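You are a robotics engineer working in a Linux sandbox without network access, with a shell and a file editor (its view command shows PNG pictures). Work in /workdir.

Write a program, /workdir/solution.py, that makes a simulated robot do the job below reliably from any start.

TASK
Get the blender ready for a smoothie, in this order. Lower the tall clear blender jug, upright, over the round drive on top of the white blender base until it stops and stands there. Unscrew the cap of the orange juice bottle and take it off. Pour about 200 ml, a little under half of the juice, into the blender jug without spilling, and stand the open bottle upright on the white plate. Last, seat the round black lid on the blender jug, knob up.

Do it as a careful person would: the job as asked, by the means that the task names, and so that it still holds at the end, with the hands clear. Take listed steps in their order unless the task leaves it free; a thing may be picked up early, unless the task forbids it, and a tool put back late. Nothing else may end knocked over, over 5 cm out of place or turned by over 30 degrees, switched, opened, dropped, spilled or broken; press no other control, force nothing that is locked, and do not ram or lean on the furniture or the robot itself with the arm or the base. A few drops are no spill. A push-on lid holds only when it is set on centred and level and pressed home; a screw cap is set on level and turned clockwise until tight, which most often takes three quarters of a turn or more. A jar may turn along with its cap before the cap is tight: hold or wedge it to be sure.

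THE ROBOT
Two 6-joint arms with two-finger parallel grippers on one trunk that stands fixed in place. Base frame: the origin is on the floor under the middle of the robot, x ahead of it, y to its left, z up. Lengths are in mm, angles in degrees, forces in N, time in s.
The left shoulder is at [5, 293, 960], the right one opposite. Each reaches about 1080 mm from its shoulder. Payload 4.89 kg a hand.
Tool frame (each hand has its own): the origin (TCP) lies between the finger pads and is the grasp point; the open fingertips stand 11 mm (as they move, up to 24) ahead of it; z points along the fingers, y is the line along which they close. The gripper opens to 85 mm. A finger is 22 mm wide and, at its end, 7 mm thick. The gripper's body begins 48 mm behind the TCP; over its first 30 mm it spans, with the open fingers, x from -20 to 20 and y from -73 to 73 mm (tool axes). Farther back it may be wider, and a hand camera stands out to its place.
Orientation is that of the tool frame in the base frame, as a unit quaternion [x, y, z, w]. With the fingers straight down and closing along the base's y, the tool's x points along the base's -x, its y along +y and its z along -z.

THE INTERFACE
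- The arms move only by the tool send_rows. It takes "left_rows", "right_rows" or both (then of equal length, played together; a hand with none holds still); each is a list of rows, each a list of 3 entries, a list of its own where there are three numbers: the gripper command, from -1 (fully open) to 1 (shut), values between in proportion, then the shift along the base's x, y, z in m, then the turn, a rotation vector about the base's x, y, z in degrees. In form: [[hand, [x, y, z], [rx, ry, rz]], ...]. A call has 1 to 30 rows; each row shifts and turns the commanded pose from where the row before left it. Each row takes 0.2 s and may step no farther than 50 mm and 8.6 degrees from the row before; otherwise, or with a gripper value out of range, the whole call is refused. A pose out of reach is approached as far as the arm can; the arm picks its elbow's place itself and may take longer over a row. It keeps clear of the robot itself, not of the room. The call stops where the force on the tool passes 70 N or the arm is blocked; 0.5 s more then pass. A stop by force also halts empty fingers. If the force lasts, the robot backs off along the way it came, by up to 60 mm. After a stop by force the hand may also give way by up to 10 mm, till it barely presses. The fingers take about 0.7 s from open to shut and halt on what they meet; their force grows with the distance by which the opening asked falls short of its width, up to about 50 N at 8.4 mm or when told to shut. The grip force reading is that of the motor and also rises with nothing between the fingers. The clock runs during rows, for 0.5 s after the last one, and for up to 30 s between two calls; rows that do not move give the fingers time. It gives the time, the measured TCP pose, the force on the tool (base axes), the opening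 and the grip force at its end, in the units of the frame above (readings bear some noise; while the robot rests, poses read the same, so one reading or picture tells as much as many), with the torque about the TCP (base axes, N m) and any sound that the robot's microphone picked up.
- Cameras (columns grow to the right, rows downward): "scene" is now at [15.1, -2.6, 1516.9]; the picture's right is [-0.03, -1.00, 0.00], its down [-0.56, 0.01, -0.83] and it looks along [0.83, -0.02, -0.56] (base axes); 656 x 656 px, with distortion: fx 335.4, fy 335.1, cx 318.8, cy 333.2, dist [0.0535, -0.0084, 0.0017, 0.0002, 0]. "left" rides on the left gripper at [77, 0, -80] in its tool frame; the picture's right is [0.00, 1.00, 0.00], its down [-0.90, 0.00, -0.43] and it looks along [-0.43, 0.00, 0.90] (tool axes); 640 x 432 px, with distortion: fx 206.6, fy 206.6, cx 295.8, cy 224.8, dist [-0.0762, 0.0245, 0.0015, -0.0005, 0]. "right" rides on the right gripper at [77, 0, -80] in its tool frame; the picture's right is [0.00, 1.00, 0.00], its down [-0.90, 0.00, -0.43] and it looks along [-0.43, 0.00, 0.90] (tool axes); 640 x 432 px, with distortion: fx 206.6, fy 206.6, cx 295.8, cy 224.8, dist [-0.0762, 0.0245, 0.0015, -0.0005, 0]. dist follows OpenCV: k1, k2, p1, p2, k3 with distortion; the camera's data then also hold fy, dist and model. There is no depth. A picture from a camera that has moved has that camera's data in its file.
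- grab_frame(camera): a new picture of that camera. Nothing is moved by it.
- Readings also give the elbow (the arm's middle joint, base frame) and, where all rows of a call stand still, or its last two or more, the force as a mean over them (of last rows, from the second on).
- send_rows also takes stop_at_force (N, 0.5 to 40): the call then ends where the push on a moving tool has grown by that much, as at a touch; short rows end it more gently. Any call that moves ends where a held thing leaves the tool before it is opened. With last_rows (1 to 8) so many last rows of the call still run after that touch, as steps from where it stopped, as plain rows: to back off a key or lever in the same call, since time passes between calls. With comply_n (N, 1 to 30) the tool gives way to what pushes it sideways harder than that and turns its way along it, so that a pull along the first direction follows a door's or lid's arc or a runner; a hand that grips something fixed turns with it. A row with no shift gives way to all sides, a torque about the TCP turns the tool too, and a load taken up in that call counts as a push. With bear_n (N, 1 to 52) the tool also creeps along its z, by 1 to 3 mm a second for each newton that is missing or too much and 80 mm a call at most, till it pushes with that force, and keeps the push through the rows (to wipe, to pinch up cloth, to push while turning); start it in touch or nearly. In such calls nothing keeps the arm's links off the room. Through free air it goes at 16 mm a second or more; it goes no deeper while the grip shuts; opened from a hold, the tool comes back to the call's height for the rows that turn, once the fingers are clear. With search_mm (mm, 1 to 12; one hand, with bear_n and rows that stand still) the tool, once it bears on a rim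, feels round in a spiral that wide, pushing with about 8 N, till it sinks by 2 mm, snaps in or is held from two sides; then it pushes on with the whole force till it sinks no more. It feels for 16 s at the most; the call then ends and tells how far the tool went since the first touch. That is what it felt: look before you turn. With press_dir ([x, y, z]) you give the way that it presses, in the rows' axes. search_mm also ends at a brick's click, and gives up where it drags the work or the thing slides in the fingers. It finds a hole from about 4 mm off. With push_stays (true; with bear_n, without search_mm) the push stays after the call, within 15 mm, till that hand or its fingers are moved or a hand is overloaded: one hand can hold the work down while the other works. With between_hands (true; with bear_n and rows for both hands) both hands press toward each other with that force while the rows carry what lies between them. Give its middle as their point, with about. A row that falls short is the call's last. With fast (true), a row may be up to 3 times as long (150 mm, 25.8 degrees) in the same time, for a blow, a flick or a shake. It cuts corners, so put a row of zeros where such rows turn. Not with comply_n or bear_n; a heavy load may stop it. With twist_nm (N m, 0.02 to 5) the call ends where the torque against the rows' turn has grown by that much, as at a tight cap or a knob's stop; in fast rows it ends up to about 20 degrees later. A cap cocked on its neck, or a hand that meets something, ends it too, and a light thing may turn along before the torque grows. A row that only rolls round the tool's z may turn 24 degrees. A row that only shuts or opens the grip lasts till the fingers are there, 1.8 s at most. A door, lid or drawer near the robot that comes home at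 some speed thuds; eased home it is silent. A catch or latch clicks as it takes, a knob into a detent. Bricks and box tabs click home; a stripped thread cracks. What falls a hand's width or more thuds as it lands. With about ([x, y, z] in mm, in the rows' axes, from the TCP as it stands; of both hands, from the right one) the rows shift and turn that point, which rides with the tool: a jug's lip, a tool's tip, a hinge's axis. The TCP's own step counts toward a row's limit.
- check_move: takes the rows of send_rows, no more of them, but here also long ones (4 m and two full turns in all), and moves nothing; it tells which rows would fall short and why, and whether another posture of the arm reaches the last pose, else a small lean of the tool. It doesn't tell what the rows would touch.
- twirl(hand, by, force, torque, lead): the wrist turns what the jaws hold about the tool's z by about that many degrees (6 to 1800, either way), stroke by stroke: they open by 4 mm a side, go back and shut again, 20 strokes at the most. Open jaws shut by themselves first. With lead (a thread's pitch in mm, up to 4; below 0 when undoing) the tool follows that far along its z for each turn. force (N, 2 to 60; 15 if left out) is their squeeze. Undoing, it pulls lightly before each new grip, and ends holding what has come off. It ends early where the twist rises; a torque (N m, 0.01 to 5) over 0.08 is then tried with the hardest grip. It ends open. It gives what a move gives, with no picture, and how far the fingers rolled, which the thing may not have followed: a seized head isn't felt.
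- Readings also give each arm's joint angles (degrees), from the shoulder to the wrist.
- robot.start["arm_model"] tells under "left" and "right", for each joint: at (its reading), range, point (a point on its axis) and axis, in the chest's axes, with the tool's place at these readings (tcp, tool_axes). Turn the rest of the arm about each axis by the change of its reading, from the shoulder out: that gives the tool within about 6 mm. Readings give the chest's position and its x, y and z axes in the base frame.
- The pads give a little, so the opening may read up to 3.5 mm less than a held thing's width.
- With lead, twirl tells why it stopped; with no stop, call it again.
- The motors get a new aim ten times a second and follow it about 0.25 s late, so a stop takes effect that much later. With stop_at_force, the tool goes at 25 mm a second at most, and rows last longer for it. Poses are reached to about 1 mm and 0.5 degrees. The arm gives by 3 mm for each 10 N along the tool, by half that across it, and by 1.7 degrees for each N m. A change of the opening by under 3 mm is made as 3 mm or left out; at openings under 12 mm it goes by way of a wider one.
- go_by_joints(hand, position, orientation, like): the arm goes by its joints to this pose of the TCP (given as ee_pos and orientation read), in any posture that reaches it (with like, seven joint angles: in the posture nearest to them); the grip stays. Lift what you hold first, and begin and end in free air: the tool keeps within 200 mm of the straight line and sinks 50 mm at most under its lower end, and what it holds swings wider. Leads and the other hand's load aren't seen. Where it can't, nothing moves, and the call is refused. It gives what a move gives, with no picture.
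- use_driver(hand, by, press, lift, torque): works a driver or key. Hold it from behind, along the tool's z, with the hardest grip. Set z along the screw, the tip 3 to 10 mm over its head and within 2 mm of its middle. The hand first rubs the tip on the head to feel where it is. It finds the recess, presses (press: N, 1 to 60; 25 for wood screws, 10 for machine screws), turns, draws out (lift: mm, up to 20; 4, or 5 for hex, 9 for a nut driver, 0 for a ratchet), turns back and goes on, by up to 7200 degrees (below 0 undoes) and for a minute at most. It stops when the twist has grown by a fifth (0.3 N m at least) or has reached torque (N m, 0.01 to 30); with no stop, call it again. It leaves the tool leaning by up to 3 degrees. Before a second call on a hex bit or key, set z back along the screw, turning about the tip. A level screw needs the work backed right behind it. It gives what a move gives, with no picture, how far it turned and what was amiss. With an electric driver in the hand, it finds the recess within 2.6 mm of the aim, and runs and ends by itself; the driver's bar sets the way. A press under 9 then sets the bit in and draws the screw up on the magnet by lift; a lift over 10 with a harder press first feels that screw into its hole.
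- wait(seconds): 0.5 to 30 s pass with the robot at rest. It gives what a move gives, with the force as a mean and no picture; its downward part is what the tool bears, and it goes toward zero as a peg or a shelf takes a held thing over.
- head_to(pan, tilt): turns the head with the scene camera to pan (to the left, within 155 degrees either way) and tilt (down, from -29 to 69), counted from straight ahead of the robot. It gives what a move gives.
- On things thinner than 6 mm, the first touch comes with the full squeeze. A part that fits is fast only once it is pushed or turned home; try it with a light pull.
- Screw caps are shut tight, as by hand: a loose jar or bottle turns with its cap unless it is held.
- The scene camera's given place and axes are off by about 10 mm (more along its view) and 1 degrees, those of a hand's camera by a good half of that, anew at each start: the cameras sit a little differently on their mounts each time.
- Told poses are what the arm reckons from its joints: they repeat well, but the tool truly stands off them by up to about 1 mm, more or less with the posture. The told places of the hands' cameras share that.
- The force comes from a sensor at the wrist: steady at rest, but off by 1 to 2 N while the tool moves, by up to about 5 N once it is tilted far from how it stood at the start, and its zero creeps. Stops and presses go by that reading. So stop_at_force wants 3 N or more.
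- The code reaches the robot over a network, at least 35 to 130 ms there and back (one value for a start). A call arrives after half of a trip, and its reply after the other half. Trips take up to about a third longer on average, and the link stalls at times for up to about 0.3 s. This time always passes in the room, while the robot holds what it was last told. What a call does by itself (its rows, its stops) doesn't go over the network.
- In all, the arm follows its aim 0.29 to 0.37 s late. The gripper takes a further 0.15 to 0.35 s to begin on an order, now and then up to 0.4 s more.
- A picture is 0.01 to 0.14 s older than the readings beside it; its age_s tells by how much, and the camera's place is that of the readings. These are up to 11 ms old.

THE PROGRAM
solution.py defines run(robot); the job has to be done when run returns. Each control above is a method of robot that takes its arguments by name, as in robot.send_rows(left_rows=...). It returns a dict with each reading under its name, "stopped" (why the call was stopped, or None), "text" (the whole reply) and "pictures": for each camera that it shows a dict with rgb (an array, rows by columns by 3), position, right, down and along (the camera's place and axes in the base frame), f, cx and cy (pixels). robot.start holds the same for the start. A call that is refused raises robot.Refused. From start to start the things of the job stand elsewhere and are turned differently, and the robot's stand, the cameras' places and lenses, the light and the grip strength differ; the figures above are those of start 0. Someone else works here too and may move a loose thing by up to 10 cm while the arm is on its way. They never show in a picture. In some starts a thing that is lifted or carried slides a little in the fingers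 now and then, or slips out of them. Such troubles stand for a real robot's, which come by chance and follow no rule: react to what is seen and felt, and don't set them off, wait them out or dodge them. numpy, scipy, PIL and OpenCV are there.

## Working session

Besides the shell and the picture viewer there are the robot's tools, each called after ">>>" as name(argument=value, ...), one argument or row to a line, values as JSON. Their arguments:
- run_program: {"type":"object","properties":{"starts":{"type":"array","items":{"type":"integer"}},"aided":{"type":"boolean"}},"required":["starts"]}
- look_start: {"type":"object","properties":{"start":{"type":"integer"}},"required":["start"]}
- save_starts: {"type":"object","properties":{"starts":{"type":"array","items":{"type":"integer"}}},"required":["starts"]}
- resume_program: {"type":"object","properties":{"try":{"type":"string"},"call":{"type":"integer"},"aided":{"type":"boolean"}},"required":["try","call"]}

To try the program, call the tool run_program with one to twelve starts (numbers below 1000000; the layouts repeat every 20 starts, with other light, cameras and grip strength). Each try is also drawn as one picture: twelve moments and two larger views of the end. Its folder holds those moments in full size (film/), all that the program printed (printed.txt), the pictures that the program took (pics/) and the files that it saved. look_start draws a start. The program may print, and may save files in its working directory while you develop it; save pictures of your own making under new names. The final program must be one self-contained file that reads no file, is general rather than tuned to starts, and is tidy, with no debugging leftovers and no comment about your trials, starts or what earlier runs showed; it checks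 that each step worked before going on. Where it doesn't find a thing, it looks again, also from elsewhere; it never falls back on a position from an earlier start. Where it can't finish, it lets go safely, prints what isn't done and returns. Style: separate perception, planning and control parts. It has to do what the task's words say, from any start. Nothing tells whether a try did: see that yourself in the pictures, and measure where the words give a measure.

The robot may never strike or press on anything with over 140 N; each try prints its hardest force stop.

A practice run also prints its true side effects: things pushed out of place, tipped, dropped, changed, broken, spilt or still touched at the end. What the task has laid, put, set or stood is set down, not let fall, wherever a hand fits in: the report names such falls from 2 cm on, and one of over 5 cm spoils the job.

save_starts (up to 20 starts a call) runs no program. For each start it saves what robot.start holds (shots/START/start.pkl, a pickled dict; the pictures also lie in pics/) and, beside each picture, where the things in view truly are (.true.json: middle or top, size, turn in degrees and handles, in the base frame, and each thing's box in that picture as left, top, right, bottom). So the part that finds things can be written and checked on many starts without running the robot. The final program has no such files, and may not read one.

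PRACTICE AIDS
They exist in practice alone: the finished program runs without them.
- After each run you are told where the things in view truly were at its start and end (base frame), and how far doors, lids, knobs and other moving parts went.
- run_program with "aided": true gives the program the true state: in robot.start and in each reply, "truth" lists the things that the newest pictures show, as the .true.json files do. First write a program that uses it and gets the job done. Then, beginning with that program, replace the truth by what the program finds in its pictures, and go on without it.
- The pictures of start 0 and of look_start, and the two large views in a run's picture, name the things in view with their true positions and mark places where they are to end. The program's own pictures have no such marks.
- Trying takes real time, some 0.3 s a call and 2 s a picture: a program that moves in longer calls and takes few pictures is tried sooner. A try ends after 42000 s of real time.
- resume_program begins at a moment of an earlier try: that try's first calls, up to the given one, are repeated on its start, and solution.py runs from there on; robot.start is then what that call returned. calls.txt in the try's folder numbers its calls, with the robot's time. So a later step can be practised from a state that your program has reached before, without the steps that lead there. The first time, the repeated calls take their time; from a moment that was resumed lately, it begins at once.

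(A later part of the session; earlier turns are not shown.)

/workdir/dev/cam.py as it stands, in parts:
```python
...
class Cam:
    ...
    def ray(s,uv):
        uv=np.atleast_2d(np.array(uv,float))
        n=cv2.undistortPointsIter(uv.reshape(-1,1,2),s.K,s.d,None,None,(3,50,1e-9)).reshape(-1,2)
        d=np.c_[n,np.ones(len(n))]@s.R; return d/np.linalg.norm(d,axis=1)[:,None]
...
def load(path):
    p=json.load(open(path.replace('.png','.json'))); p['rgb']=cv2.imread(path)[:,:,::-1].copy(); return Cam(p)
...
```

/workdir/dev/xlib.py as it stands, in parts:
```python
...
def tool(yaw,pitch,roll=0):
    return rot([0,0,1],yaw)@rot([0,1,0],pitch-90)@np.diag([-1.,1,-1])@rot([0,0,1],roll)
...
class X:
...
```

>>> run_program(
  starts=[11,12,13,14,15,16,17,18,19],
  aided=true,
)

```text
start 11: the program ran to its end; ended at 39 s after 35 calls; force stops 0; side effects: none; picture: runs/009_start11/film.png
truly, at the start (base frame, mm): blender jug middle [565.0, 48.0, 1033.0], turned -8.0 degrees; blender middle [770.0, -20.0, 1005.0], turned -90.0 degrees; orange juice bottle middle [535.0, -111.0, 1029.0], turned 27.0 degrees; side plate middle [562.0, -354.0, 940.0], turned -104.0 degrees; blender lid middle [536.0, 328.0, 949.0], turned -81.0 degrees; lid middle [535.0, -111.0, 1123.0], turned 27.0 degrees
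truly, at the end (base frame, mm): blender jug middle [565.0, 48.0, 1033.0], turned -8.0 degrees; blender middle [770.0, -20.0, 1005.0], turned -90.0 degrees; orange juice bottle middle [535.0, -111.0, 1029.0], turned 27.0 degrees; side plate middle [562.0, -354.0, 940.0], turned -104.0 degrees; blender lid middle [536.0, 328.0, 949.0], turned -81.0 degrees; lid middle [535.0, -111.0, 1123.0], turned 27.0 degrees; blender drive middle [770.0, -20.0, 1076.0], turned to 0.0 degrees (shut 0.0, open 180.0); blender speed dial middle [677.0, -20.0, 1015.0], turned to 0.0 degrees (shut 0.0, open 120.0); bread bin lid middle [785.0, -370.0, 1046.0], turned to -0.0 degrees (shut 0.0, open 78.0); sandwich press switch middle [669.0, 260.0, 958.0], turned to -7.0 degrees (shut -7.0, open 7.0); sandwich press plate middle [783.0, 370.0, 1023.0], turned to -0.0 degrees (shut 0.0, open 100.0); cereal beaker middle [560.0, 570.0, 985.0], turned 90.0 degrees
truly, parts that move: sandwich press switch turns from -7 (shut) to 7 (open) degrees: -7 at the start, -7 to -7 on the way, -7 at the end; blender drive turns from 0 (shut) to 180 (open) degrees: 0 at the start, 0 to 0 on the way, 0 at the end; sandwich press plate turns from 0 (shut) to 100 (open) degrees: -0 at the start, -0 to -0 on the way, -0 at the end; blender speed dial turns from 0 (shut) to 120 (open) degrees: 0 at the start, 0 to 0 on the way, 0 at the end; air fryer timer dial turns from 0 (shut) to 270 (open) degrees: 0 at the start, 0 to 0 on the way, 0 at the end; bread bin lid turns from 0 (shut) to 78 (open) degrees: -0 at the start, -0 to -0 on the way, -0 at the end
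front 458.0

start 12: the program ran to its end; ended at 38 s after 35 calls; force stops 0; side effects: none; picture: runs/009_start12/film.png
truly, at the start (base frame, mm): blender jug middle [580.0, 95.0, 1033.0], turned 90.0 degrees; blender middle [760.0, -20.0, 1005.0], turned -82.0 degrees; orange juice bottle middle [520.0, -237.0, 1029.0], turned 132.0 degrees; side plate middle [573.0, -478.0, 940.0], turned -101.0 degrees; blender lid middle [566.0, 365.0, 949.0], turned 115.0 degrees; lid middle [520.0, -237.0, 1123.0], turned 132.0 degrees
truly, at the end (base frame, mm): blender jug middle [580.0, 95.0, 1033.0], turned 90.0 degrees; blender middle [760.0, -20.0, 1005.0], turned -82.0 degrees; orange juice bottle middle [520.0, -237.0, 1029.0], turned 132.0 degrees; side plate middle [573.0, -478.0, 940.0], turned -101.0 degrees; blender lid middle [566.0, 365.0, 949.0], turned 115.0 degrees; lid middle [520.0, -237.0, 1123.0], turned 132.0 degrees; blender drive middle [760.0, -20.0, 1076.0], turned to 0.0 degrees (shut 0.0, open 180.0); blender speed dial middle [668.0, -33.0, 1015.0], turned to 0.0 degrees (shut 0.0, open 120.0); air fryer timer dial middle [618.0, 675.0, 1160.0], turned to 0.0 degrees (shut 0.0, open 270.0); bread bin lid middle [785.0, -420.0, 1046.0], turned to -0.0 degrees (shut 0.0, open 78.0); cereal beaker middle [560.0, 520.0, 985.0], turned 90.0 degrees; sandwich press switch middle [669.0, 210.0, 958.0], turned to -7.0 degrees (shut -7.0, open 7.0); sandwich press plate middle [783.0, 320.0, 1023.0], turned to -0.0 degrees (shut 0.0, open 100.0)
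truly, parts that move: sandwich press plate turns from 0 (shut) to 100 (open) degrees: -0 at the start, -0 to -0 on the way, -0 at the end; blender drive turns from 0 (shut) to 180 (open) degrees: 0 at the start, 0 to 0 on the way, 0 at the end; blender speed dial turns from 0 (shut) to 120 (open) degrees: 0 at the start, 0 to 0 on the way, 0 at the end; air fryer timer dial turns from 0 (shut) to 270 (open) degrees: 0 at the start, 0 to 0 on the way, 0 at the end; sandwich press switch turns from -7 (shut) to 7 (open) degrees: -7 at the start, -7 to -7 on the way, -7 at the end; bread bin lid turns from 0 (shut) to 78 (open) degrees: -0 at the start, -0 to -0 on the way, -0 at the end
front 458.0

start 13: the program ran to its end; ended at 38 s after 35 calls; force stops 0; side effects: none; picture: runs/009_start13/film.png
truly, at the start (base frame, mm): blender jug middle [580.0, 95.0, 1033.0], turned 90.0 degrees; blender middle [766.0, 9.0, 1005.0], turned -101.0 degrees; orange juice bottle middle [514.0, -62.0, 1029.0], turned 73.0 degrees; side plate middle [575.0, -374.0, 940.0], turned -112.0 degrees; blender lid middle [560.0, 275.0, 949.0], turned 90.0 degrees; lid middle [514.0, -62.0, 1123.0], turned 73.0 degrees
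truly, at the end (base frame, mm): blender jug middle [580.0, 95.0, 1033.0], turned 90.0 degrees; blender middle [766.0, 9.0, 1005.0], turned -101.0 degrees; orange juice bottle middle [514.0, -62.0, 1029.0], turned 73.0 degrees; side plate middle [575.0, -374.0, 940.0], turned -112.0 degrees; blender lid middle [560.0, 275.0, 949.0], turned 90.0 degrees; lid middle [514.0, -62.0, 1123.0], turned 73.0 degrees; blender drive middle [766.0, 9.0, 1076.0], turned to 0.0 degrees (shut 0.0, open 180.0); blender speed dial middle [675.0, 27.0, 1015.0], turned to 0.0 degrees (shut 0.0, open 120.0); bread bin lid middle [785.0, -420.0, 1046.0], turned to -0.0 degrees (shut 0.0, open 78.0); air fryer timer dial middle [618.0, 675.0, 1160.0], turned to 0.0 degrees (shut 0.0, open 270.0); cereal beaker middle [560.0, 520.0, 985.0], turned 90.0 degrees; sandwich press plate middle [783.0, 320.0, 1023.0], turned to -0.0 degrees (shut 0.0, open 100.0); sandwich press switch middle [669.0, 210.0, 958.0], turned to -7.0 degrees (shut -7.0, open 7.0)
truly, parts that move: blender drive turns from 0 (shut) to 180 (open) degrees: 0 at the start, 0 to 0 on the way, 0 at the end; sandwich press plate turns from 0 (shut) to 100 (open) degrees: -0 at the start, -0 to -0 on the way, -0 at the end; blender speed dial turns from 0 (shut) to 120 (open) degrees: 0 at the start, 0 to 0 on the way, 0 at the end; air fryer timer dial turns from 0 (shut) to 270 (open) degrees: 0 at the start, 0 to 0 on the way, 0 at the end; sandwich press switch turns from -7 (shut) to 7 (open) degrees: -7 at the start, -7 to -7 on the way, -7 at the end; bread bin lid turns from 0 (shut) to 78 (open) degrees: -0 at the start, -0 to -0 on the way, -0 at the end
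front 472.0

start 14: the program ran to its end; ended at 37 s after 35 calls; force stops 0; side effects: none; picture: runs/009_start14/film.png
truly, at the start (base frame, mm): blender jug middle [561.0, 127.0, 1033.0], turned -72.0 degrees; blender middle [770.0, -20.0, 1005.0], turned -90.0 degrees; orange juice bottle middle [588.0, -80.0, 1029.0], turned -123.0 degrees; side plate middle [577.0, -319.0, 940.0], turned 4.0 degrees; blender lid middle [557.0, 401.0, 949.0], turned -136.0 degrees; lid middle [588.0, -80.0, 1123.0], turned -123.0 degrees
truly, at the end (base frame, mm): blender jug middle [561.0, 127.0, 1033.0], turned -72.0 degrees; blender middle [770.0, -20.0, 1005.0], turned -90.0 degrees; orange juice bottle middle [588.0, -80.0, 1029.0], turned -123.0 degrees; side plate middle [577.0, -319.0, 940.0], turned 4.0 degrees; blender lid middle [557.0, 401.0, 949.0], turned -136.0 degrees; lid middle [588.0, -80.0, 1123.0], turned -123.0 degrees; blender drive middle [770.0, -20.0, 1076.0], turned to 0.0 degrees (shut 0.0, open 180.0); blender speed dial middle [677.0, -20.0, 1015.0], turned to 0.0 degrees (shut 0.0, open 120.0); bread bin lid middle [785.0, -370.0, 1046.0], turned to -0.0 degrees (shut 0.0, open 78.0); sandwich press switch middle [669.0, 260.0, 958.0], turned to -7.0 degrees (shut -7.0, open 7.0); sandwich press plate middle [783.0, 370.0, 1023.0], turned to -0.0 degrees (shut 0.0, open 100.0); cereal beaker middle [560.0, 570.0, 985.0], turned 90.0 degrees; bread bin middle [851.0, -370.0, 1022.0], turned -90.0 degrees; air fryer timer dial middle [618.0, 725.0, 1160.0], turned to 0.0 degrees (shut 0.0, open 270.0)
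truly, parts that move: blender drive turns from 0 (shut) to 180 (open) degrees: 0 at the start, 0 to 0 on the way, 0 at the end; sandwich press plate turns from 0 (shut) to 100 (open) degrees: -0 at the start, -0 to -0 on the way, -0 at the end; blender speed dial turns from 0 (shut) to 120 (open) degrees: 0 at the start, 0 to 0 on the way, 0 at the end; sandwich press switch turns from -7 (shut) to 7 (open) degrees: -7 at the start, -7 to -7 on the way, -7 at the end; air fryer timer dial turns from 0 (shut) to 270 (open) degrees: 0 at the start, 0 to 0 on the way, 0 at the end; bread bin lid turns from 0 (shut) to 78 (open) degrees: -0 at the start, -0 to -0 on the way, -0 at the end
front 486.0

start 15: the program ran to its end; ended at 38 s after 35 calls; force stops 0; side effects: none; picture: runs/009_start15/film.png
truly, at the start (base frame, mm): blender jug middle [582.0, 181.0, 1033.0], turned 85.0 degrees; blender middle [770.0, -20.0, 1005.0], turned -90.0 degrees; orange juice bottle middle [572.0, -138.0, 1029.0], turned -19.0 degrees; side plate middle [589.0, -410.0, 940.0], turned 87.0 degrees; blender lid middle [538.0, 437.0, 949.0], turned -90.0 degrees; lid middle [572.0, -138.0, 1123.0], turned -19.0 degrees
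truly, at the end (base frame, mm): blender jug middle [582.0, 181.0, 1033.0], turned 85.0 degrees; blender middle [770.0, -20.0, 1005.0], turned -90.0 degrees; orange juice bottle middle [572.0, -138.0, 1029.0], turned -19.0 degrees; side plate middle [589.0, -410.0, 940.0], turned 87.0 degrees; blender lid middle [538.0, 437.0, 949.0], turned -90.0 degrees; lid middle [572.0, -138.0, 1123.0], turned -19.0 degrees; blender drive middle [770.0, -20.0, 1076.0], turned to 0.0 degrees (shut 0.0, open 180.0); blender speed dial middle [677.0, -20.0, 1015.0], turned to 0.0 degrees (shut 0.0, open 120.0); bread bin lid middle [785.0, -370.0, 1046.0], turned to -0.0 degrees (shut 0.0, open 78.0); sandwich press switch middle [669.0, 260.0, 958.0], turned to -7.0 degrees (shut -7.0, open 7.0); sandwich press plate middle [783.0, 370.0, 1023.0], turned to -0.0 degrees (shut 0.0, open 100.0); cereal beaker middle [560.0, 570.0, 985.0], turned 90.0 degrees; bread bin middle [851.0, -370.0, 1022.0], turned -90.0 degrees; air fryer timer dial middle [618.0, 725.0, 1160.0], turned to 0.0 degrees (shut 0.0, open 270.0)
truly, parts that move: blender drive turns from 0 (shut) to 180 (open) degrees: 0 at the start, 0 to 0 on the way, 0 at the end; sandwich press plate turns from 0 (shut) to 100 (open) degrees: -0 at the start, -0 to -0 on the way, -0 at the end; blender speed dial turns from 0 (shut) to 120 (open) degrees: 0 at the start, 0 to 0 on the way, 0 at the end; air fryer timer dial turns from 0 (shut) to 270 (open) degrees: 0 at the start, 0 to 0 on the way, 0 at the end; sandwich press switch turns from -7 (shut) to 7 (open) degrees: -7 at the start, -7 to -7 on the way, -7 at the end; bread bin lid turns from 0 (shut) to 78 (open) degrees: -0 at the start, -0 to -0 on the way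, -0 at the end
front 476.0

start 16: the program ran to its end; ended at 39 s after 35 calls; force stops 0; side effects: none; picture: runs/009_start16/film.png
truly, at the start (base frame, mm): blender jug middle [509.0, 76.0, 1033.0], turned 4.0 degrees; blender middle [875.0, 96.0, 1005.0], turned 160.0 degrees; orange juice bottle middle [496.0, -147.0, 1029.0], turned -126.0 degrees; side plate middle [512.0, -327.0, 940.0], turned -99.0 degrees; blender lid middle [495.0, 328.0, 949.0], turned 106.0 degrees; lid middle [496.0, -147.0, 1123.0], turned -126.0 degrees
truly, at the end (base frame, mm): blender jug middle [509.0, 76.0, 1033.0], turned 4.0 degrees; blender middle [875.0, 96.0, 1005.0], turned 160.0 degrees; orange juice bottle middle [496.0, -147.0, 1029.0], turned -126.0 degrees; side plate middle [512.0, -327.0, 940.0], turned -99.0 degrees; blender lid middle [495.0, 328.0, 949.0], turned 106.0 degrees; lid middle [496.0, -147.0, 1123.0], turned -126.0 degrees; bread bin lid middle [735.0, -370.0, 1046.0], turned to -0.0 degrees (shut 0.0, open 78.0); blender drive middle [875.0, 96.0, 1076.0], turned to -0.0 degrees (shut 0.0, open 180.0); sandwich press switch middle [619.0, 260.0, 958.0], turned to -7.0 degrees (shut -7.0, open 7.0); sandwich press plate middle [733.0, 370.0, 1023.0], turned to -0.0 degrees (shut 0.0, open 100.0); cereal beaker middle [510.0, 570.0, 985.0], turned 90.0 degrees
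truly, parts that move: sandwich press switch turns from -7 (shut) to 7 (open) degrees: -7 at the start, -7 to -7 on the way, -7 at the end; sandwich press plate turns from 0 (shut) to 100 (open) degrees: -0 at the start, -0 to -0 on the way, -0 at the end; air fryer timer dial turns from 0 (shut) to 270 (open) degrees: 0 at the start, 0 to 0 on the way, 0 at the end; blender drive turns from 0 (shut) to 180 (open) degrees: -0 at the start, -0 to -0 on the way, -0 at the end; blender speed dial turns from 0 (shut) to 120 (open) degrees: 0 at the start, 0 to 0 on the way, 0 at the end; bread bin lid turns from 0 (shut) to 78 (open) degrees: -0 at the start, -0 to -0 on the way, -0 at the end
front 406.0

start 17: the program ran to its end; ended at 36 s after 35 calls; force stops 0; side effects: none; picture: runs/009_start17/film.png
truly, at the start (base frame, mm): blender jug middle [570.0, 81.0, 1033.0], turned 69.0 degrees; blender middle [825.0, 94.0, 1005.0], turned -86.0 degrees; orange juice bottle middle [505.0, -131.0, 1029.0], turned 169.0 degrees; side plate middle [567.0, -323.0, 940.0], turned 84.0 degrees; blender lid middle [535.0, 346.0, 949.0], turned -16.0 degrees; lid middle [505.0, -131.0, 1123.0], turned 169.0 degrees
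truly, at the end (base frame, mm): blender jug middle [570.0, 81.0, 1033.0], turned 69.0 degrees; blender middle [825.0, 94.0, 1005.0], turned -86.0 degrees; orange juice bottle middle [505.0, -131.0, 1029.0], turned 169.0 degrees; side plate middle [567.0, -323.0, 940.0], turned 84.0 degrees; blender lid middle [535.0, 346.0, 949.0], turned -16.0 degrees; lid middle [505.0, -131.0, 1123.0], turned 169.0 degrees; blender speed dial middle [732.0, 88.0, 1015.0], turned to 0.0 degrees (shut 0.0, open 120.0); blender drive middle [825.0, 94.0, 1076.0], turned to 0.0 degrees (shut 0.0, open 180.0); bread bin lid middle [785.0, -370.0, 1046.0], turned to -0.0 degrees (shut 0.0, open 78.0); sandwich press switch middle [669.0, 260.0, 958.0], turned to -7.0 degrees (shut -7.0, open 7.0); sandwich press plate middle [783.0, 370.0, 1023.0], turned to -0.0 degrees (shut 0.0, open 100.0); cereal beaker middle [560.0, 570.0, 985.0], turned 90.0 degrees; bread bin middle [851.0, -370.0, 1022.0], turned -90.0 degrees; air fryer timer dial middle [618.0, 725.0, 1160.0], turned to 0.0 degrees (shut 0.0, open 270.0)
truly, parts that move: blender drive turns from 0 (shut) to 180 (open) degrees: 0 at the start, 0 to 0 on the way, 0 at the end; blender speed dial turns from 0 (shut) to 120 (open) degrees: 0 at the start, 0 to 0 on the way, 0 at the end; sandwich press switch turns from -7 (shut) to 7 (open) degrees: -7 at the start, -7 to -7 on the way, -7 at the end; sandwich press plate turns from 0 (shut) to 100 (open) degrees: -0 at the start, -0 to -0 on the way, -0 at the end; air fryer timer dial turns from 0 (shut) to 270 (open) degrees: 0 at the start, 0 to 0 on the way, 0 at the end; bread bin lid turns from 0 (shut) to 78 (open) degrees: -0 at the start, -0 to -0 on the way, -0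 at the end
front 466.0

start 18: the program ran to its end; ended at 39 s after 35 calls; force stops 0; side effects: none; picture: runs/009_start18/film.png
truly, at the start (base frame, mm): blender jug middle [503.0, 91.0, 1033.0], turned 47.0 degrees; blender middle [720.0, -20.0, 1005.0], turned -90.0 degrees; orange juice bottle middle [506.0, -124.0, 1029.0], turned 115.0 degrees; side plate middle [522.0, -372.0, 940.0], turned 96.0 degrees; blender lid middle [507.0, 362.0, 949.0], turned 171.0 degrees; lid middle [506.0, -124.0, 1123.0], turned 115.0 degrees; blender speed dial middle [627.0, -20.0, 1015.0], turned to 0.0 degrees (shut 0.0, open 120.0)
truly, at the end (base frame, mm): blender jug middle [503.0, 91.0, 1033.0], turned 47.0 degrees; blender middle [720.0, -20.0, 1005.0], turned -90.0 degrees; orange juice bottle middle [506.0, -124.0, 1029.0], turned 115.0 degrees; side plate middle [522.0, -372.0, 940.0], turned 96.0 degrees; blender lid middle [507.0, 362.0, 949.0], turned 171.0 degrees; lid middle [506.0, -124.0, 1123.0], turned 115.0 degrees; blender drive middle [720.0, -20.0, 1076.0], turned to 0.0 degrees (shut 0.0, open 180.0); blender speed dial middle [627.0, -20.0, 1015.0], turned to 0.0 degrees (shut 0.0, open 120.0); bread bin lid middle [735.0, -370.0, 1046.0], turned to -0.0 degrees (shut 0.0, open 78.0); sandwich press switch middle [619.0, 260.0, 958.0], turned to -7.0 degrees (shut -7.0, open 7.0); sandwich press plate middle [733.0, 370.0, 1023.0], turned to -0.0 degrees (shut 0.0, open 100.0); cereal beaker middle [510.0, 570.0, 985.0], turned 90.0 degrees; bread bin middle [801.0, -370.0, 1022.0], turned -90.0 degrees
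truly, parts that move: blender speed dial turns from 0 (shut) to 120 (open) degrees: 0 at the start, 0 to 0 on the way, 0 at the end; sandwich press switch turns from -7 (shut) to 7 (open) degrees: -7 at the start, -7 to -7 on the way, -7 at the end; blender drive turns from 0 (shut) to 180 (open) degrees: 0 at the start, 0 to 0 on the way, 0 at the end; sandwich press plate turns from 0 (shut) to 100 (open) degrees: -0 at the start, -0 to -0 on the way, -0 at the end; air fryer timer dial turns from 0 (shut) to 270 (open) degrees: 0 at the start, 0 to 0 on the way, 0 at the end; bread bin lid turns from 0 (shut) to 78 (open) degrees: -0 at the start, -0 to -0 on the way, -0 at the end
front 410.0

start 19: the program ran to its end; ended at 38 s after 35 calls; force stops 0; side effects: none; picture: runs/009_start19/film.png
truly, at the start (base frame, mm): blender jug middle [591.0, 124.0, 1033.0], turned 95.0 degrees; blender middle [814.0, -71.0, 1005.0], turned -99.0 degrees; orange juice bottle middle [612.0, -63.0, 1029.0], turned -73.0 degrees; side plate middle [639.0, -347.0, 940.0], turned -10.0 degrees; blender lid middle [610.0, 366.0, 949.0], turned -95.0 degrees; lid middle [612.0, -63.0, 1123.0], turned -73.0 degrees
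truly, at the end (base frame, mm): blender jug middle [591.0, 124.0, 1033.0], turned 95.0 degrees; blender middle [814.0, -71.0, 1005.0], turned -99.0 degrees; orange juice bottle middle [612.0, -63.0, 1029.0], turned -73.0 degrees; side plate middle [639.0, -347.0, 940.0], turned -10.0 degrees; blender lid middle [610.0, 366.0, 949.0], turned -95.0 degrees; lid middle [612.0, -63.0, 1123.0], turned -73.0 degrees; blender drive middle [814.0, -71.0, 1076.0], turned to 0.0 degrees (shut 0.0, open 180.0); blender speed dial middle [722.0, -57.0, 1015.0], turned to 0.0 degrees (shut 0.0, open 120.0); bread bin lid middle [835.0, -370.0, 1046.0], turned to -0.0 degrees (shut 0.0, open 78.0); sandwich press plate middle [833.0, 370.0, 1023.0], turned to -0.0 degrees (shut 0.0, open 100.0); cereal beaker middle [610.0, 570.0, 985.0], turned 90.0 degrees; bread bin middle [901.0, -370.0, 1022.0], turned -90.0 degrees
truly, parts that move: sandwich press plate turns from 0 (shut) to 100 (open) degrees: -0 at the start, -0 to -0 on the way, -0 at the end; blender drive turns from 0 (shut) to 180 (open) degrees: 0 at the start, 0 to 0 on the way, 0 at the end; blender speed dial turns from 0 (shut) to 120 (open) degrees: 0 at the start, 0 to 0 on the way, 0 at the end; sandwich press switch turns from -7 (shut) to 7 (open) degrees: -7 at the start, -7 to -7 on the way, -7 at the end; air fryer timer dial turns from 0 (shut) to 270 (open) degrees: 0 at the start, 0 to 0 on the way, 0 at the end; bread bin lid turns from 0 (shut) to 78 (open) degrees: -0 at the start, -0 to -0 on the way, -0 at the end
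front 510.0
```

```bash
cd /workdir && cat > dev/survey.py <<'EOF'
import pickle,glob,numpy as np
def logs(s):
    d=glob.glob(f'/workdir/runs/00[89]_start{s}/log.pkl')[0]
    return pickle.load(open(d,'rb'))
S=[s for s in range(20) if s!=10]
EOF
cd dev && python3 -c "
from survey import *
import cv2
L=logs(1)
print([(e['tag'],e['cam']) for e in L]); print(L[3]['pic'].keys()); print(L[4]['truth'][:2])
ims=[cv2.putText((255*(e['pic']['rgb'][:,:,::-1]/255.)**.7).astype(np.uint8).copy(),e['tag'],(5,18),0,.6,(0,255,255),1) for e in L if e['cam']=='left']
cv2.imwrite('../view/m.png',np.vstack([np.hstack(ims[i:i+3]) for i in (1,4,7)]))
"
```

```text
[('start', 'scene'), ('start', 'left'), ('start', 'right'), ('left0', 'left'), ('left0_g42', 'left'), ('left0_g0', 'left'), ('left1', 'left'), ('left2', 'left'), ('left3', 'left'), ('left4', 'left'), ('left5', 'left'), ('left6', 'left'), ('right0', 'right'), ('right0_g42', 'right'), ('right0_g0', 'right'), ('right1', 'right'), ('right2', 'right'), ('right3', 'right'), ('right4', 'right'), ('right5', 'right'), ('end', 'scene')]
dict_keys(['position', 'right', 'down', 'along', 'f', 'cx', 'cy', 'fy', 'dist', 'model', 'age_s', 'rgb'])
[{'name': 'blender jug', 'centre': [578.0, 99.0, 1033.0], 'size': [190.0, 136.0, 205.0], 'yaw': 84.0, 'tilt': 0, 'foot_top_z': [930.0, 1135.0], 'handles': [[587.0, 182.0, 1057.0]]}, {'name': 'blender', 'centre': [770.0, -20.0, 1005.0], 'size': [170.0, 170.0, 150.0], 'yaw': -90.0, 'tilt': 0, 'foot_top_z': [930.0, 1080.0]}]
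```

View /workdir/view/m.png

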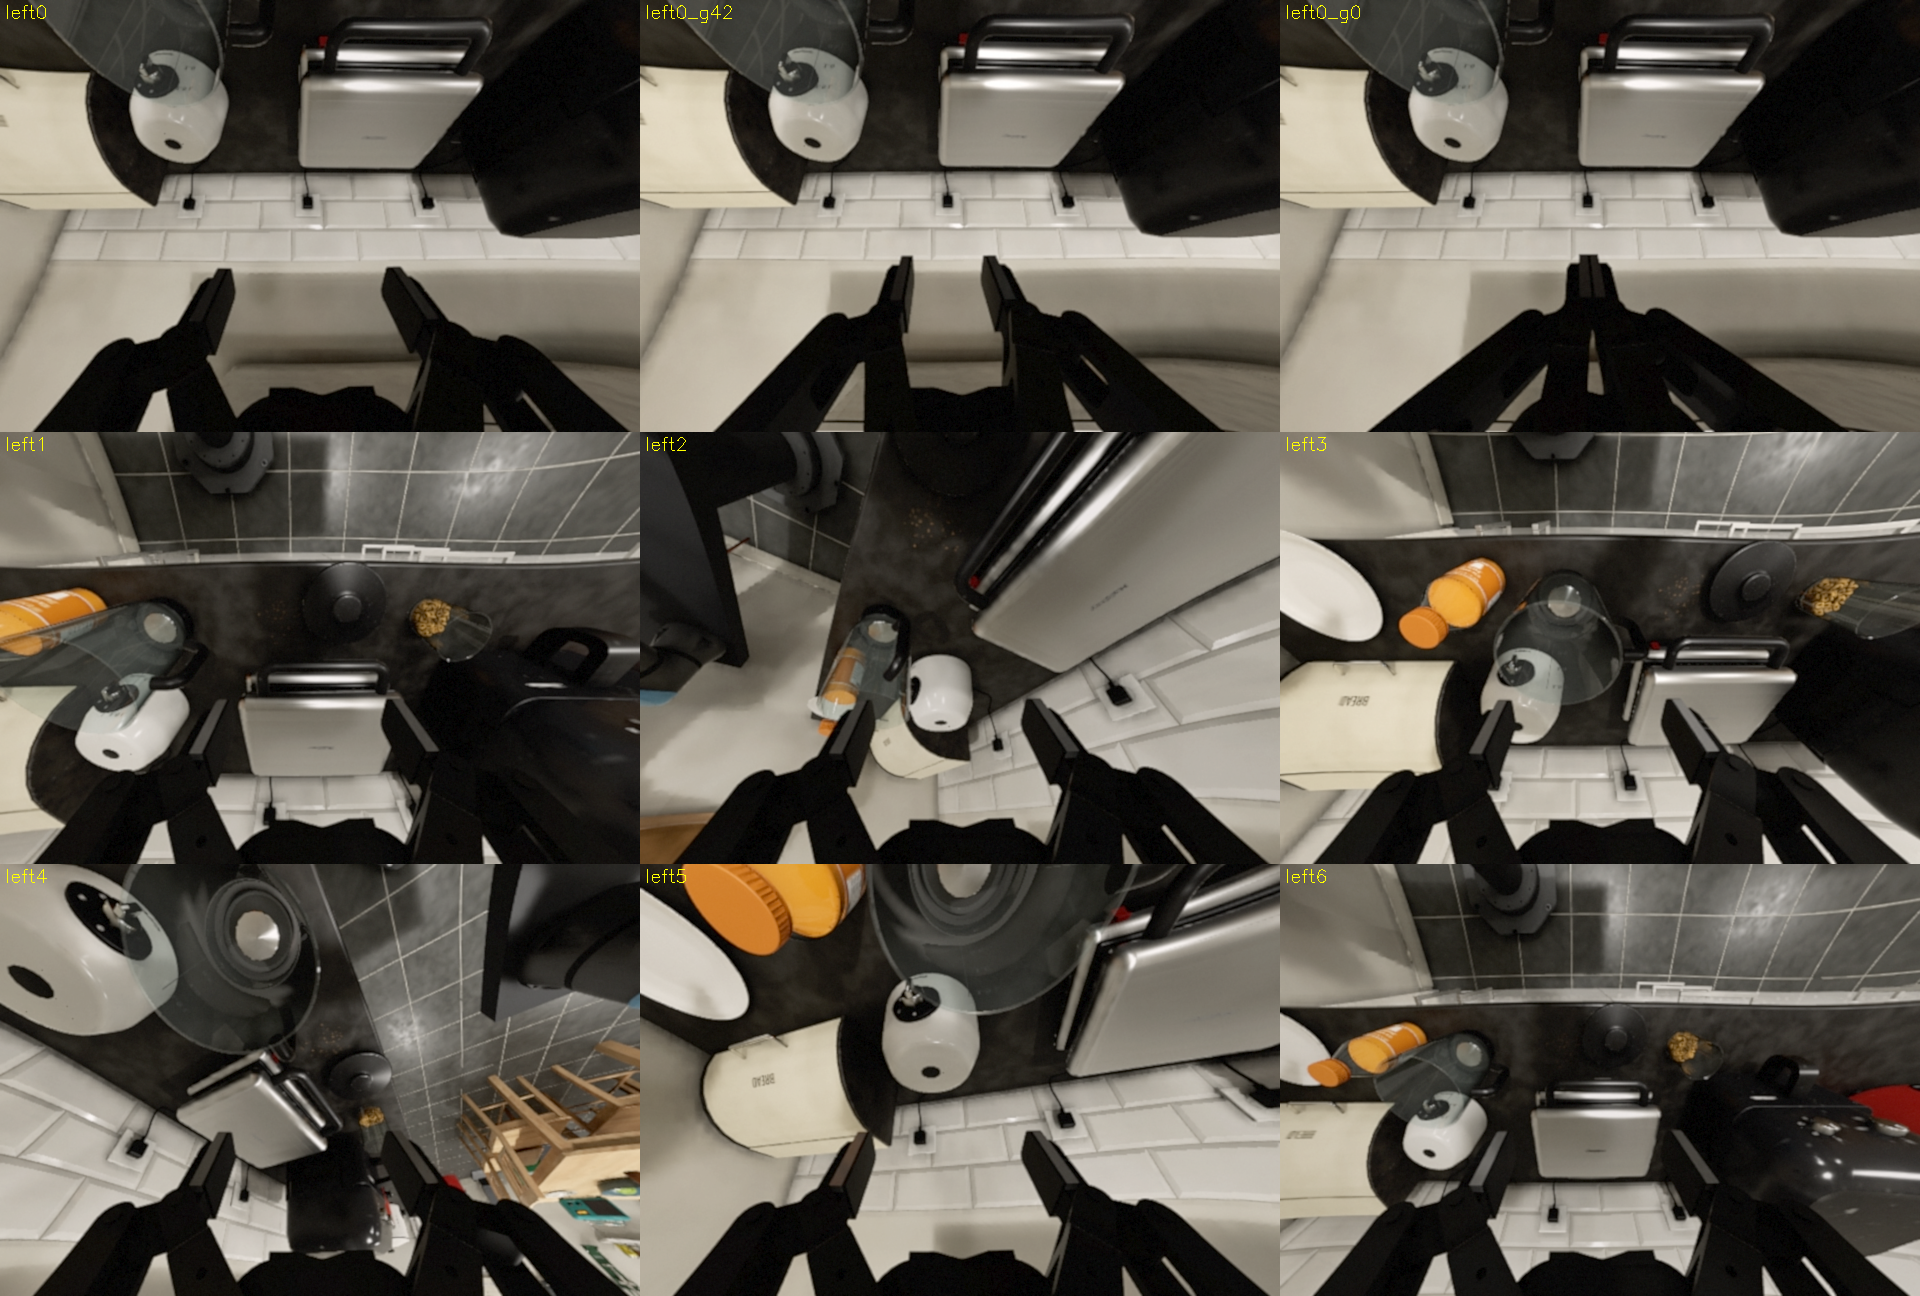

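```bash
cd /workdir/dev && cat > ba.py <<'EOF'
from survey import *
from cam import *
from scipy.spatial.transform import Rotation as Rot
from scipy.optimize import least_squares
import sys,itertools,time
np.set_printoptions(precision=2,suppress=True,linewidth=170)
def toolpose(e):
    h=e['cam']; return np.array(e['read'][h+'_ee_pos']),Rot.from_quat(e['read'][h+'_orientation']).as_matrix()
def feats(c):
    g=cv2.cvtColor(c.rgb,cv2.COLOR_RGB2GRAY); g=(255*(g/255.)**.5).astype(np.uint8)
    m=np.full(g.shape,255,np.uint8)
    cv2.fillPoly(m,[np.array([[0,431],[90,320],[200,250],[260,250],[260,370],[350,370],[350,250],[420,250],[540,320],[640,420],[640,431]])],0)
    k,d=cv2.SIFT_create(contrastThreshold=.012,enable_precise_upscale=True).detectAndCompute(g,m)
    d=np.sqrt(d/d.sum(1,keepdims=True))
    uv=np.array([p.pt for p in k]); return c.ray(uv)@c.R.T,d
def solve(s,h):
    L=[e for e in logs(s) if e['cam']==h and '_g' not in e['tag']]
    C=[Cam(e['pic']) for e in L]; F=[feats(c) for c in C]
    I,J,A,B=[],[],[],[]
    for i,j in itertools.combinations(range(len(C)),2):
        a=F[i][0]@C[i].R; b=F[j][0]@C[j].R; t=C[j].pos-C[i].pos; t/=np.linalg.norm(t)
        n=np.cross(t,a); n/=np.linalg.norm(n,axis=1)[:,None]
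        D=2-2*F[i][1]@F[j][1].T; D[np.abs(n@b.T)>.09]=4
        o=np.argsort(D,1)[:,:2]; r=np.arange(len(a)); ok=(D[r,o[:,0]]<.55*D[r,o[:,1]])&(D[r,o[:,0]]<.15)&(D.argmin(0)[o[:,0]]==r)
        I+=[i]*ok.sum(); J+=[j]*ok.sum(); A+=list(F[i][0][ok]); B+=list(F[j][0][o[ok,0]])
    I,J,A,B=map(np.array,(I,J,A,B)); P=np.array([c.pos for c in C]); R=np.array([c.R for c in C])
    def res(x):
        dR=Rot.from_rotvec(np.radians(x[3:])).as_matrix(); p=P+np.einsum('k,nkj->nj',x[:3],R)
        a=np.einsum('nk,nkj->nj',A@dR.T,R[I]); b=np.einsum('nk,nkj->nj',B@dR.T,R[J]); t=p[J]-p[I]
        na=np.cross(t,a); nb=np.cross(t,b)
        return 206*np.sum(na*b,1)/np.sqrt((na**2).sum(1)+(nb**2).sum(1))
    x=np.zeros(6)
    for fs in(4,1.5,.6): o=least_squares(lambda x:np.r_[res(x),x[:3]/10,x[3:]/1.],x,loss='cauchy',f_scale=fs); x=o.x
    r=res(x); inl=np.abs(r)<1.5; sd=np.sqrt(np.diag(np.linalg.inv(o.jac.T@o.jac)))*r[inl].std()
    return x,sd,len(r),inl.sum(),r[inl].std()
if __name__=='__main__':
    out={}
    for s in S:
        for h in('left','right'):
            t=time.time(); x,sd,n,k,rs=solve(s,h); out[s,h]=x
            if s<6: print(s,h,x,sd,n,k,round(rs,2),round(time.time()-t,1))
    pickle.dump(out,open('ba.pkl','wb')); X=np.array(list(out.values())); print(X.mean(0),X.std(0))
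    for s in (0,1,2):
        e=logs(s)[3]; p,R=toolpose(e); c=Cam(e['pic']); print((c.pos-p)@R,(c.R@R).ravel(),e['pic']['cx'],e['pic']['cy'],e['pic']['f'],e['pic']['dist'])
EOF
python3 ba.py
```

```text
0 left [ 1.67  7.95  4.78 -0.38 -0.45 -0.85] [0.54 1.27 0.63 0.07 0.06 0.04] 755 556 0.5 1.5
0 right [-7.78  4.14 -4.67 -0.41 -0.16 -0.51] [0.5  0.7  0.45 0.04 0.06 0.04] 590 417 0.5 0.8
1 left [-3.15  0.87 -4.02 -0.34  0.02  0.11] [0.28 0.96 0.77 0.07 0.04 0.05] 914 657 0.52 1.3
1 right [-0.61  2.15 -0.66 -0.26 -0.7   0.31] [0.21 0.83 0.6  0.06 0.05 0.05] 508 317 0.53 1.3
2 left [-4.55  8.01 -9.38 -0.17  0.26 -0.13] [0.24 0.68 0.55 0.07 0.04 0.04] 756 579 0.48 0.9
2 right [-1.21  4.64 -2.56  0.42 -0.03 -0.05] [0.37 1.04 0.56 0.08 0.05 0.05] 534 356 0.55 0.8
3 left [-0.63  4.84 -5.21 -0.51  0.27 -0.25] [0.68 0.81 0.41 0.08 0.06 0.05] 789 520 0.54 1.6
3 right [-1.08  7.63  0.97 -0.47 -0.3   0.38] [0.37 0.75 0.55 0.06 0.05 0.05] 625 431 0.54 0.8
4 left [ 2.67 -0.67  2.25 -0.02  0.13 -0.4 ] [0.22 0.5  0.4  0.07 0.05 0.04] 714 501 0.49 1.1
4 right [-1.35  0.46  2.7   0.04  0.46  0.59] [0.41 0.53 0.41 0.04 0.05 0.04] 641 481 0.49 0.7
5 left [ 2.61 -3.44 -5.56  0.46  0.17  0.37] [0.23 0.57 0.34 0.07 0.05 0.05] 920 626 0.52 1.8
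5 right [-4.34  6.2   2.79 -0.83  0.77  0.42] [0.44 0.75 0.64 0.07 0.07 0.06] 539 356 0.61 0.8
[-0.31  1.36 -1.83 -0.21 -0.01 -0.04] [3.71 4.31 5.33 0.36 0.36 0.37]
[ 75.78  -0.88 -80.1 ] [ 0.    1.   -0.   -0.9   0.   -0.43 -0.43  0.    0.9 ] 295.8 224.8 206.6 [-0.08  0.02  0.   -0.    0.  ]
[ 76.64  -0.79 -81.08] [ 0.    1.   -0.   -0.9   0.   -0.43 -0.43  0.    0.9 ] 295.8 224.8 206.6 [-0.08  0.02  0.   -0.    0.  ]
[ 76.48   1.19 -80.52] [-0.    1.   -0.   -0.9  -0.   -0.43 -0.43  0.    0.9 ] 295.8 224.8 206.6 [-0.08  0.02  0.   -0.    0.  ]
```

```bash
cd /workdir/dev && python3 -c "
from ba import *
for e in logs(1):
    if e['cam']=='left':
        p,R=toolpose(e); c=Cam(e['pic']); print(e['tag'],(c.pos-p)@R,np.degrees(Rot.from_matrix(c.R@R).as_rotvec()),e['pic']['age_s'],e['read']['left_finger_gap'])
print({(e['pic']['f'],e['pic']['cx'],e['pic']['cy'],tuple(e['pic']['dist'])) for s in S for e in logs(s)[1:3]})
ims=[]
for s,t in((2,'left0'),(5,'right0'),(2,'left0_g0')):
    e=[e for e in logs(s) if e['tag']==t][0]
    im=(255*(e['pic']['rgb'][230:,:,::-1]/255.)**.4).astype(np.uint8)
    ims.append(cv2.resize(im,None,fx=2.5,fy=2.5,interpolation=cv2.INTER_CUBIC))
cv2.imwrite('../view/m.png',np.vstack(ims))
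"
```

```text
start [ 77.8   -0.34 -81.1 ] [ 19.93  20.02 -88.45] 0.068 85.3
left0 [ 76.64  -0.79 -81.08] [ 20.09  20.03 -88.31] 0.093 85.3
left0_g42 [ 76.54  -0.59 -81.71] [ 19.94  19.89 -88.34] 0.087 41.8
left0_g0 [ 76.47  -0.59 -81.64] [ 19.94  19.88 -88.34] 0.091 0.0
left1 [ 77.45  -0.57 -81.86] [ 19.88  19.95 -88.3 ] 0.093 85.3
left2 [ 76.29  -0.85 -81.26] [ 19.96  19.96 -88.35] 0.087 85.3
left3 [ 77.62  -0.99 -81.13] [ 19.92  19.99 -88.43] 0.082 85.3
left4 [ 76.98   0.1  -81.51] [ 20.05  19.93 -88.48] 0.077 85.3
left5 [ 76.94  -0.33 -81.24] [ 19.87  20.02 -88.36] 0.072 85.3
left6 [ 77.67  -0.51 -81.71] [ 19.9   19.85 -88.39] 0.083 85.3
{(206.6, 295.8, 224.8, (np.float64(-0.0762), np.float64(0.0245), np.float64(0.0015), np.float64(-0.0005), np.float64(0.0)))}
```

View /workdir/view/m.png

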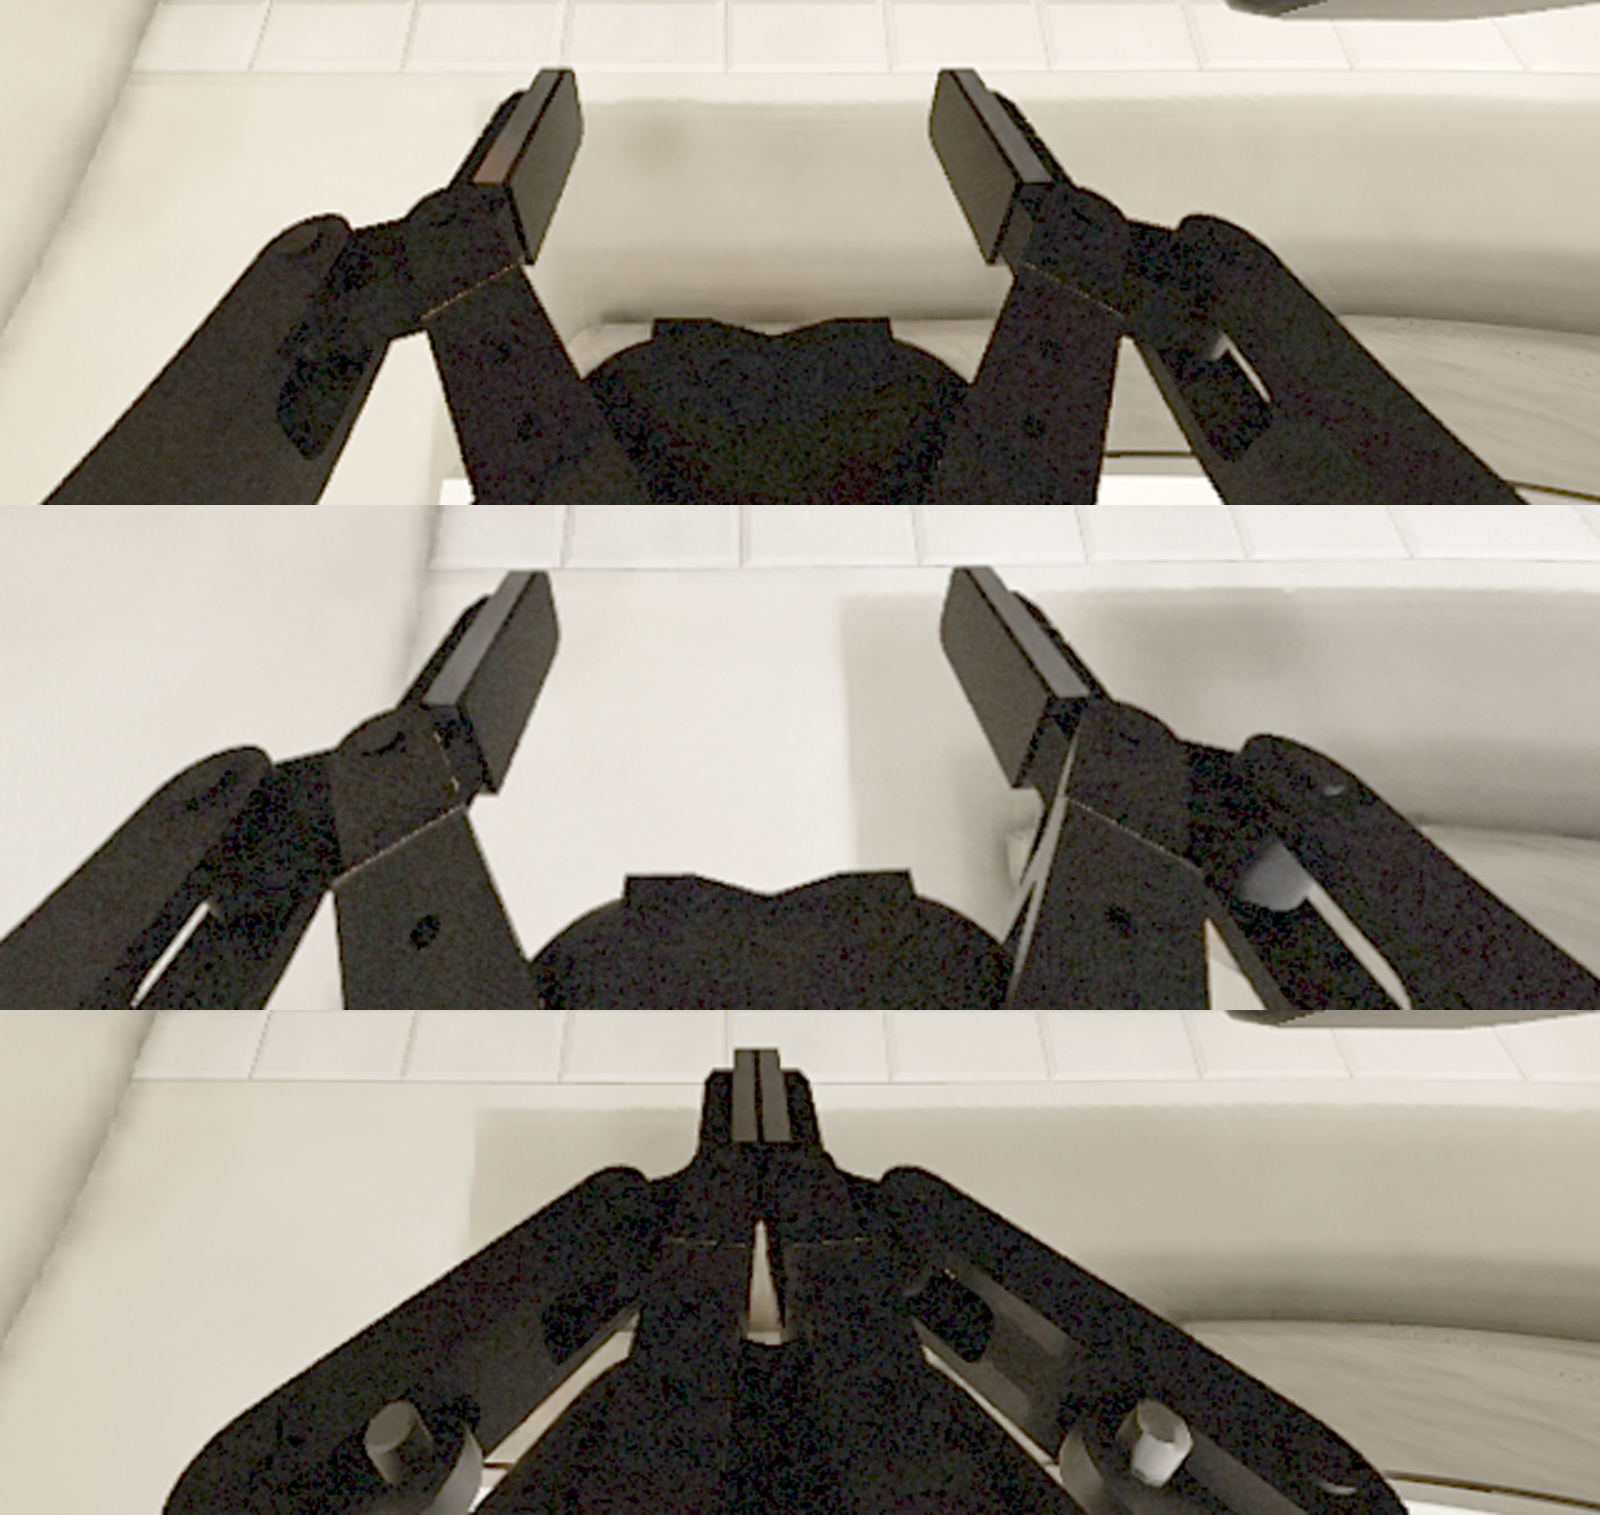

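```bash
cd /workdir/dev && cat > t_noise.py <<'EOF'
from ba import *
exec(open('xlib.py').read().split('class X')[0]); np.set_printoptions(precision=2)
import re
for s in (1,2):
    f=float(re.search(r'front (\S+)',open(glob.glob(f'/workdir/runs/00[89]_start{s}/printed.txt')[0]).read()).group(1))
    T=[((f+110,220,1350),0,45),((f+50,330,1230),0,85),((f+110,300,1230),-60,65),((f+60,100,1250),0,80),((f+80,150,1250),60,70),((f+170,30,1250),-15,60),((f+20,330,1330),0,85)]
    L=[e for e in logs(s) if e['cam']=='left']
    cp,cR=toolpose(L[0]); cR=tool(0,90); k=0; prev=L[0]
    M=np.array([[0,1,0],[-.9,0,-.43],[-.43,0,.9]]); M=Rot.from_matrix(M.T).as_matrix().T
    for e in L:
        if e['tag']!='start' and '_g' not in e['tag']:
            mp,mR=toolpose(prev); cp=cp+np.array(T[k][0])-mp; cR=tool(*T[k][1:])@mR.T@cR; k+=1
        p,R=toolpose(e); c=Cam(e['pic']); Rc=c.R.T@M
        rv=lambda A:np.degrees(Rot.from_matrix(A@cR.T).as_rotvec())
        print(e['tag'].ljust(10),'meas-cmd',p-cp,rv(R),' cam-cmd',c.pos-cR@[77,0,-80]-cp,rv(Rc))
        prev=e
EOF
python3 t_noise.py
```

```text
start      meas-cmd [0. 0. 0.] [0.   0.   0.11]  cam-cmd [-0.8 -0.5  1.1] [-0.04  0.07  0.03]
left0      meas-cmd [-0.5  0.2  0.5] [-0.25  0.44 -0.11]  cam-cmd [-0.98 -0.35  2.38] [-0.28  0.4  -0.05]
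left0_g42  meas-cmd [-0.3  0.2  0.6] [-0.25 -0.03 -0.11]  cam-cmd [-1.18 -0.15  2.08] [-0.28  0.12 -0.06]
left0_g0   meas-cmd [-0.3  0.2  0.6] [-0.25 -0.03 -0.11]  cam-cmd [-1.08 -0.15  2.08] [-0.28  0.12 -0.05]
left1      meas-cmd [-0.8  0.2 -0.3] [-0.14  0.04 -0.15]  cam-cmd [-1.36  0.03  1.57] [-0.21  0.18 -0.08]
left2      meas-cmd [-0.4 -0.5  0.1] [ 0.2   0.17 -0.14]  cam-cmd [-0.75 -1.04  2.01] [ 0.26  0.23 -0.11]
left3      meas-cmd [-1.2 -0.3 -0.2] [-0.11 -0.07  0.22]  cam-cmd [-2.08 -1.52  0.69] [-0.14  0.03  0.16]
left4      meas-cmd [-0.5 -0.3 -0.5] [-0.19 -0.19 -0.13]  cam-cmd [-1.18 -0.4   1.04] [-0.18 -0.05 -0.17]
left5      meas-cmd [-0.9 -1.  -0.7] [ 0.11  0.16 -0.08]  cam-cmd [-1.4  -1.1   0.75] [ 0.06  0.28 -0.12]
left6      meas-cmd [-1.2 -0.2 -1.2] [-0.2   0.03 -0.11]  cam-cmd [-1.99 -0.29  0.48] [-0.17  0.22 -0.09]
start      meas-cmd [0. 0. 0.] [ 0.   -0.11  0.  ]  cam-cmd [-0.2  0.9  1. ] [-0.    0.09  0.06]
left0      meas-cmd [-0.9  0.1  0.2] [0.11 0.22 0.04]  cam-cmd [-0.89  1.2   1.36] [0.14 0.26 0.03]
left0_g42  meas-cmd [-0.8  0.1  0. ] [ 0.11 -0.04  0.04]  cam-cmd [-0.99  1.1   1.16] [0.12 0.14 0.03]
left0_g0   meas-cmd [-0.8  0.1  0. ] [ 0.11 -0.04  0.04]  cam-cmd [-0.99  1.1   1.16] [0.12 0.14 0.03]
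left1      meas-cmd [-0.3 -0.2  0.2] [-0.35 -0.2  -0.05]  cam-cmd [-0.57  1.41  1.36] [-0.26  0.08 -0.05]
left2      meas-cmd [-0.1  0.7  0.8] [-0.33 -0.27  0.06]  cam-cmd [-0.42  1.47  1.39] [-0.27 -0.07  0.06]
left3      meas-cmd [-0.5 -0.   0.4] [-0.04 -0.29  0.15]  cam-cmd [-0.96  0.84  0.93] [-0.06 -0.13  0.11]
left4      meas-cmd [-0.7 -0.2  0.3] [ 0.15 -0.06  0.2 ]  cam-cmd [-0.81  0.65  1.36] [0.14 0.11 0.21]
left5      meas-cmd [-0.6 -0.1  0.3] [ 0.04 -0.33  0.12]  cam-cmd [-1.03  0.65  1.33] [ 0.02 -0.14  0.1 ]
left6      meas-cmd [-1.1  0.   0.5] [-0.18 -0.24  0.16]  cam-cmd [-1.72  0.9   1.86] [-0.1   0.09  0.22]
```

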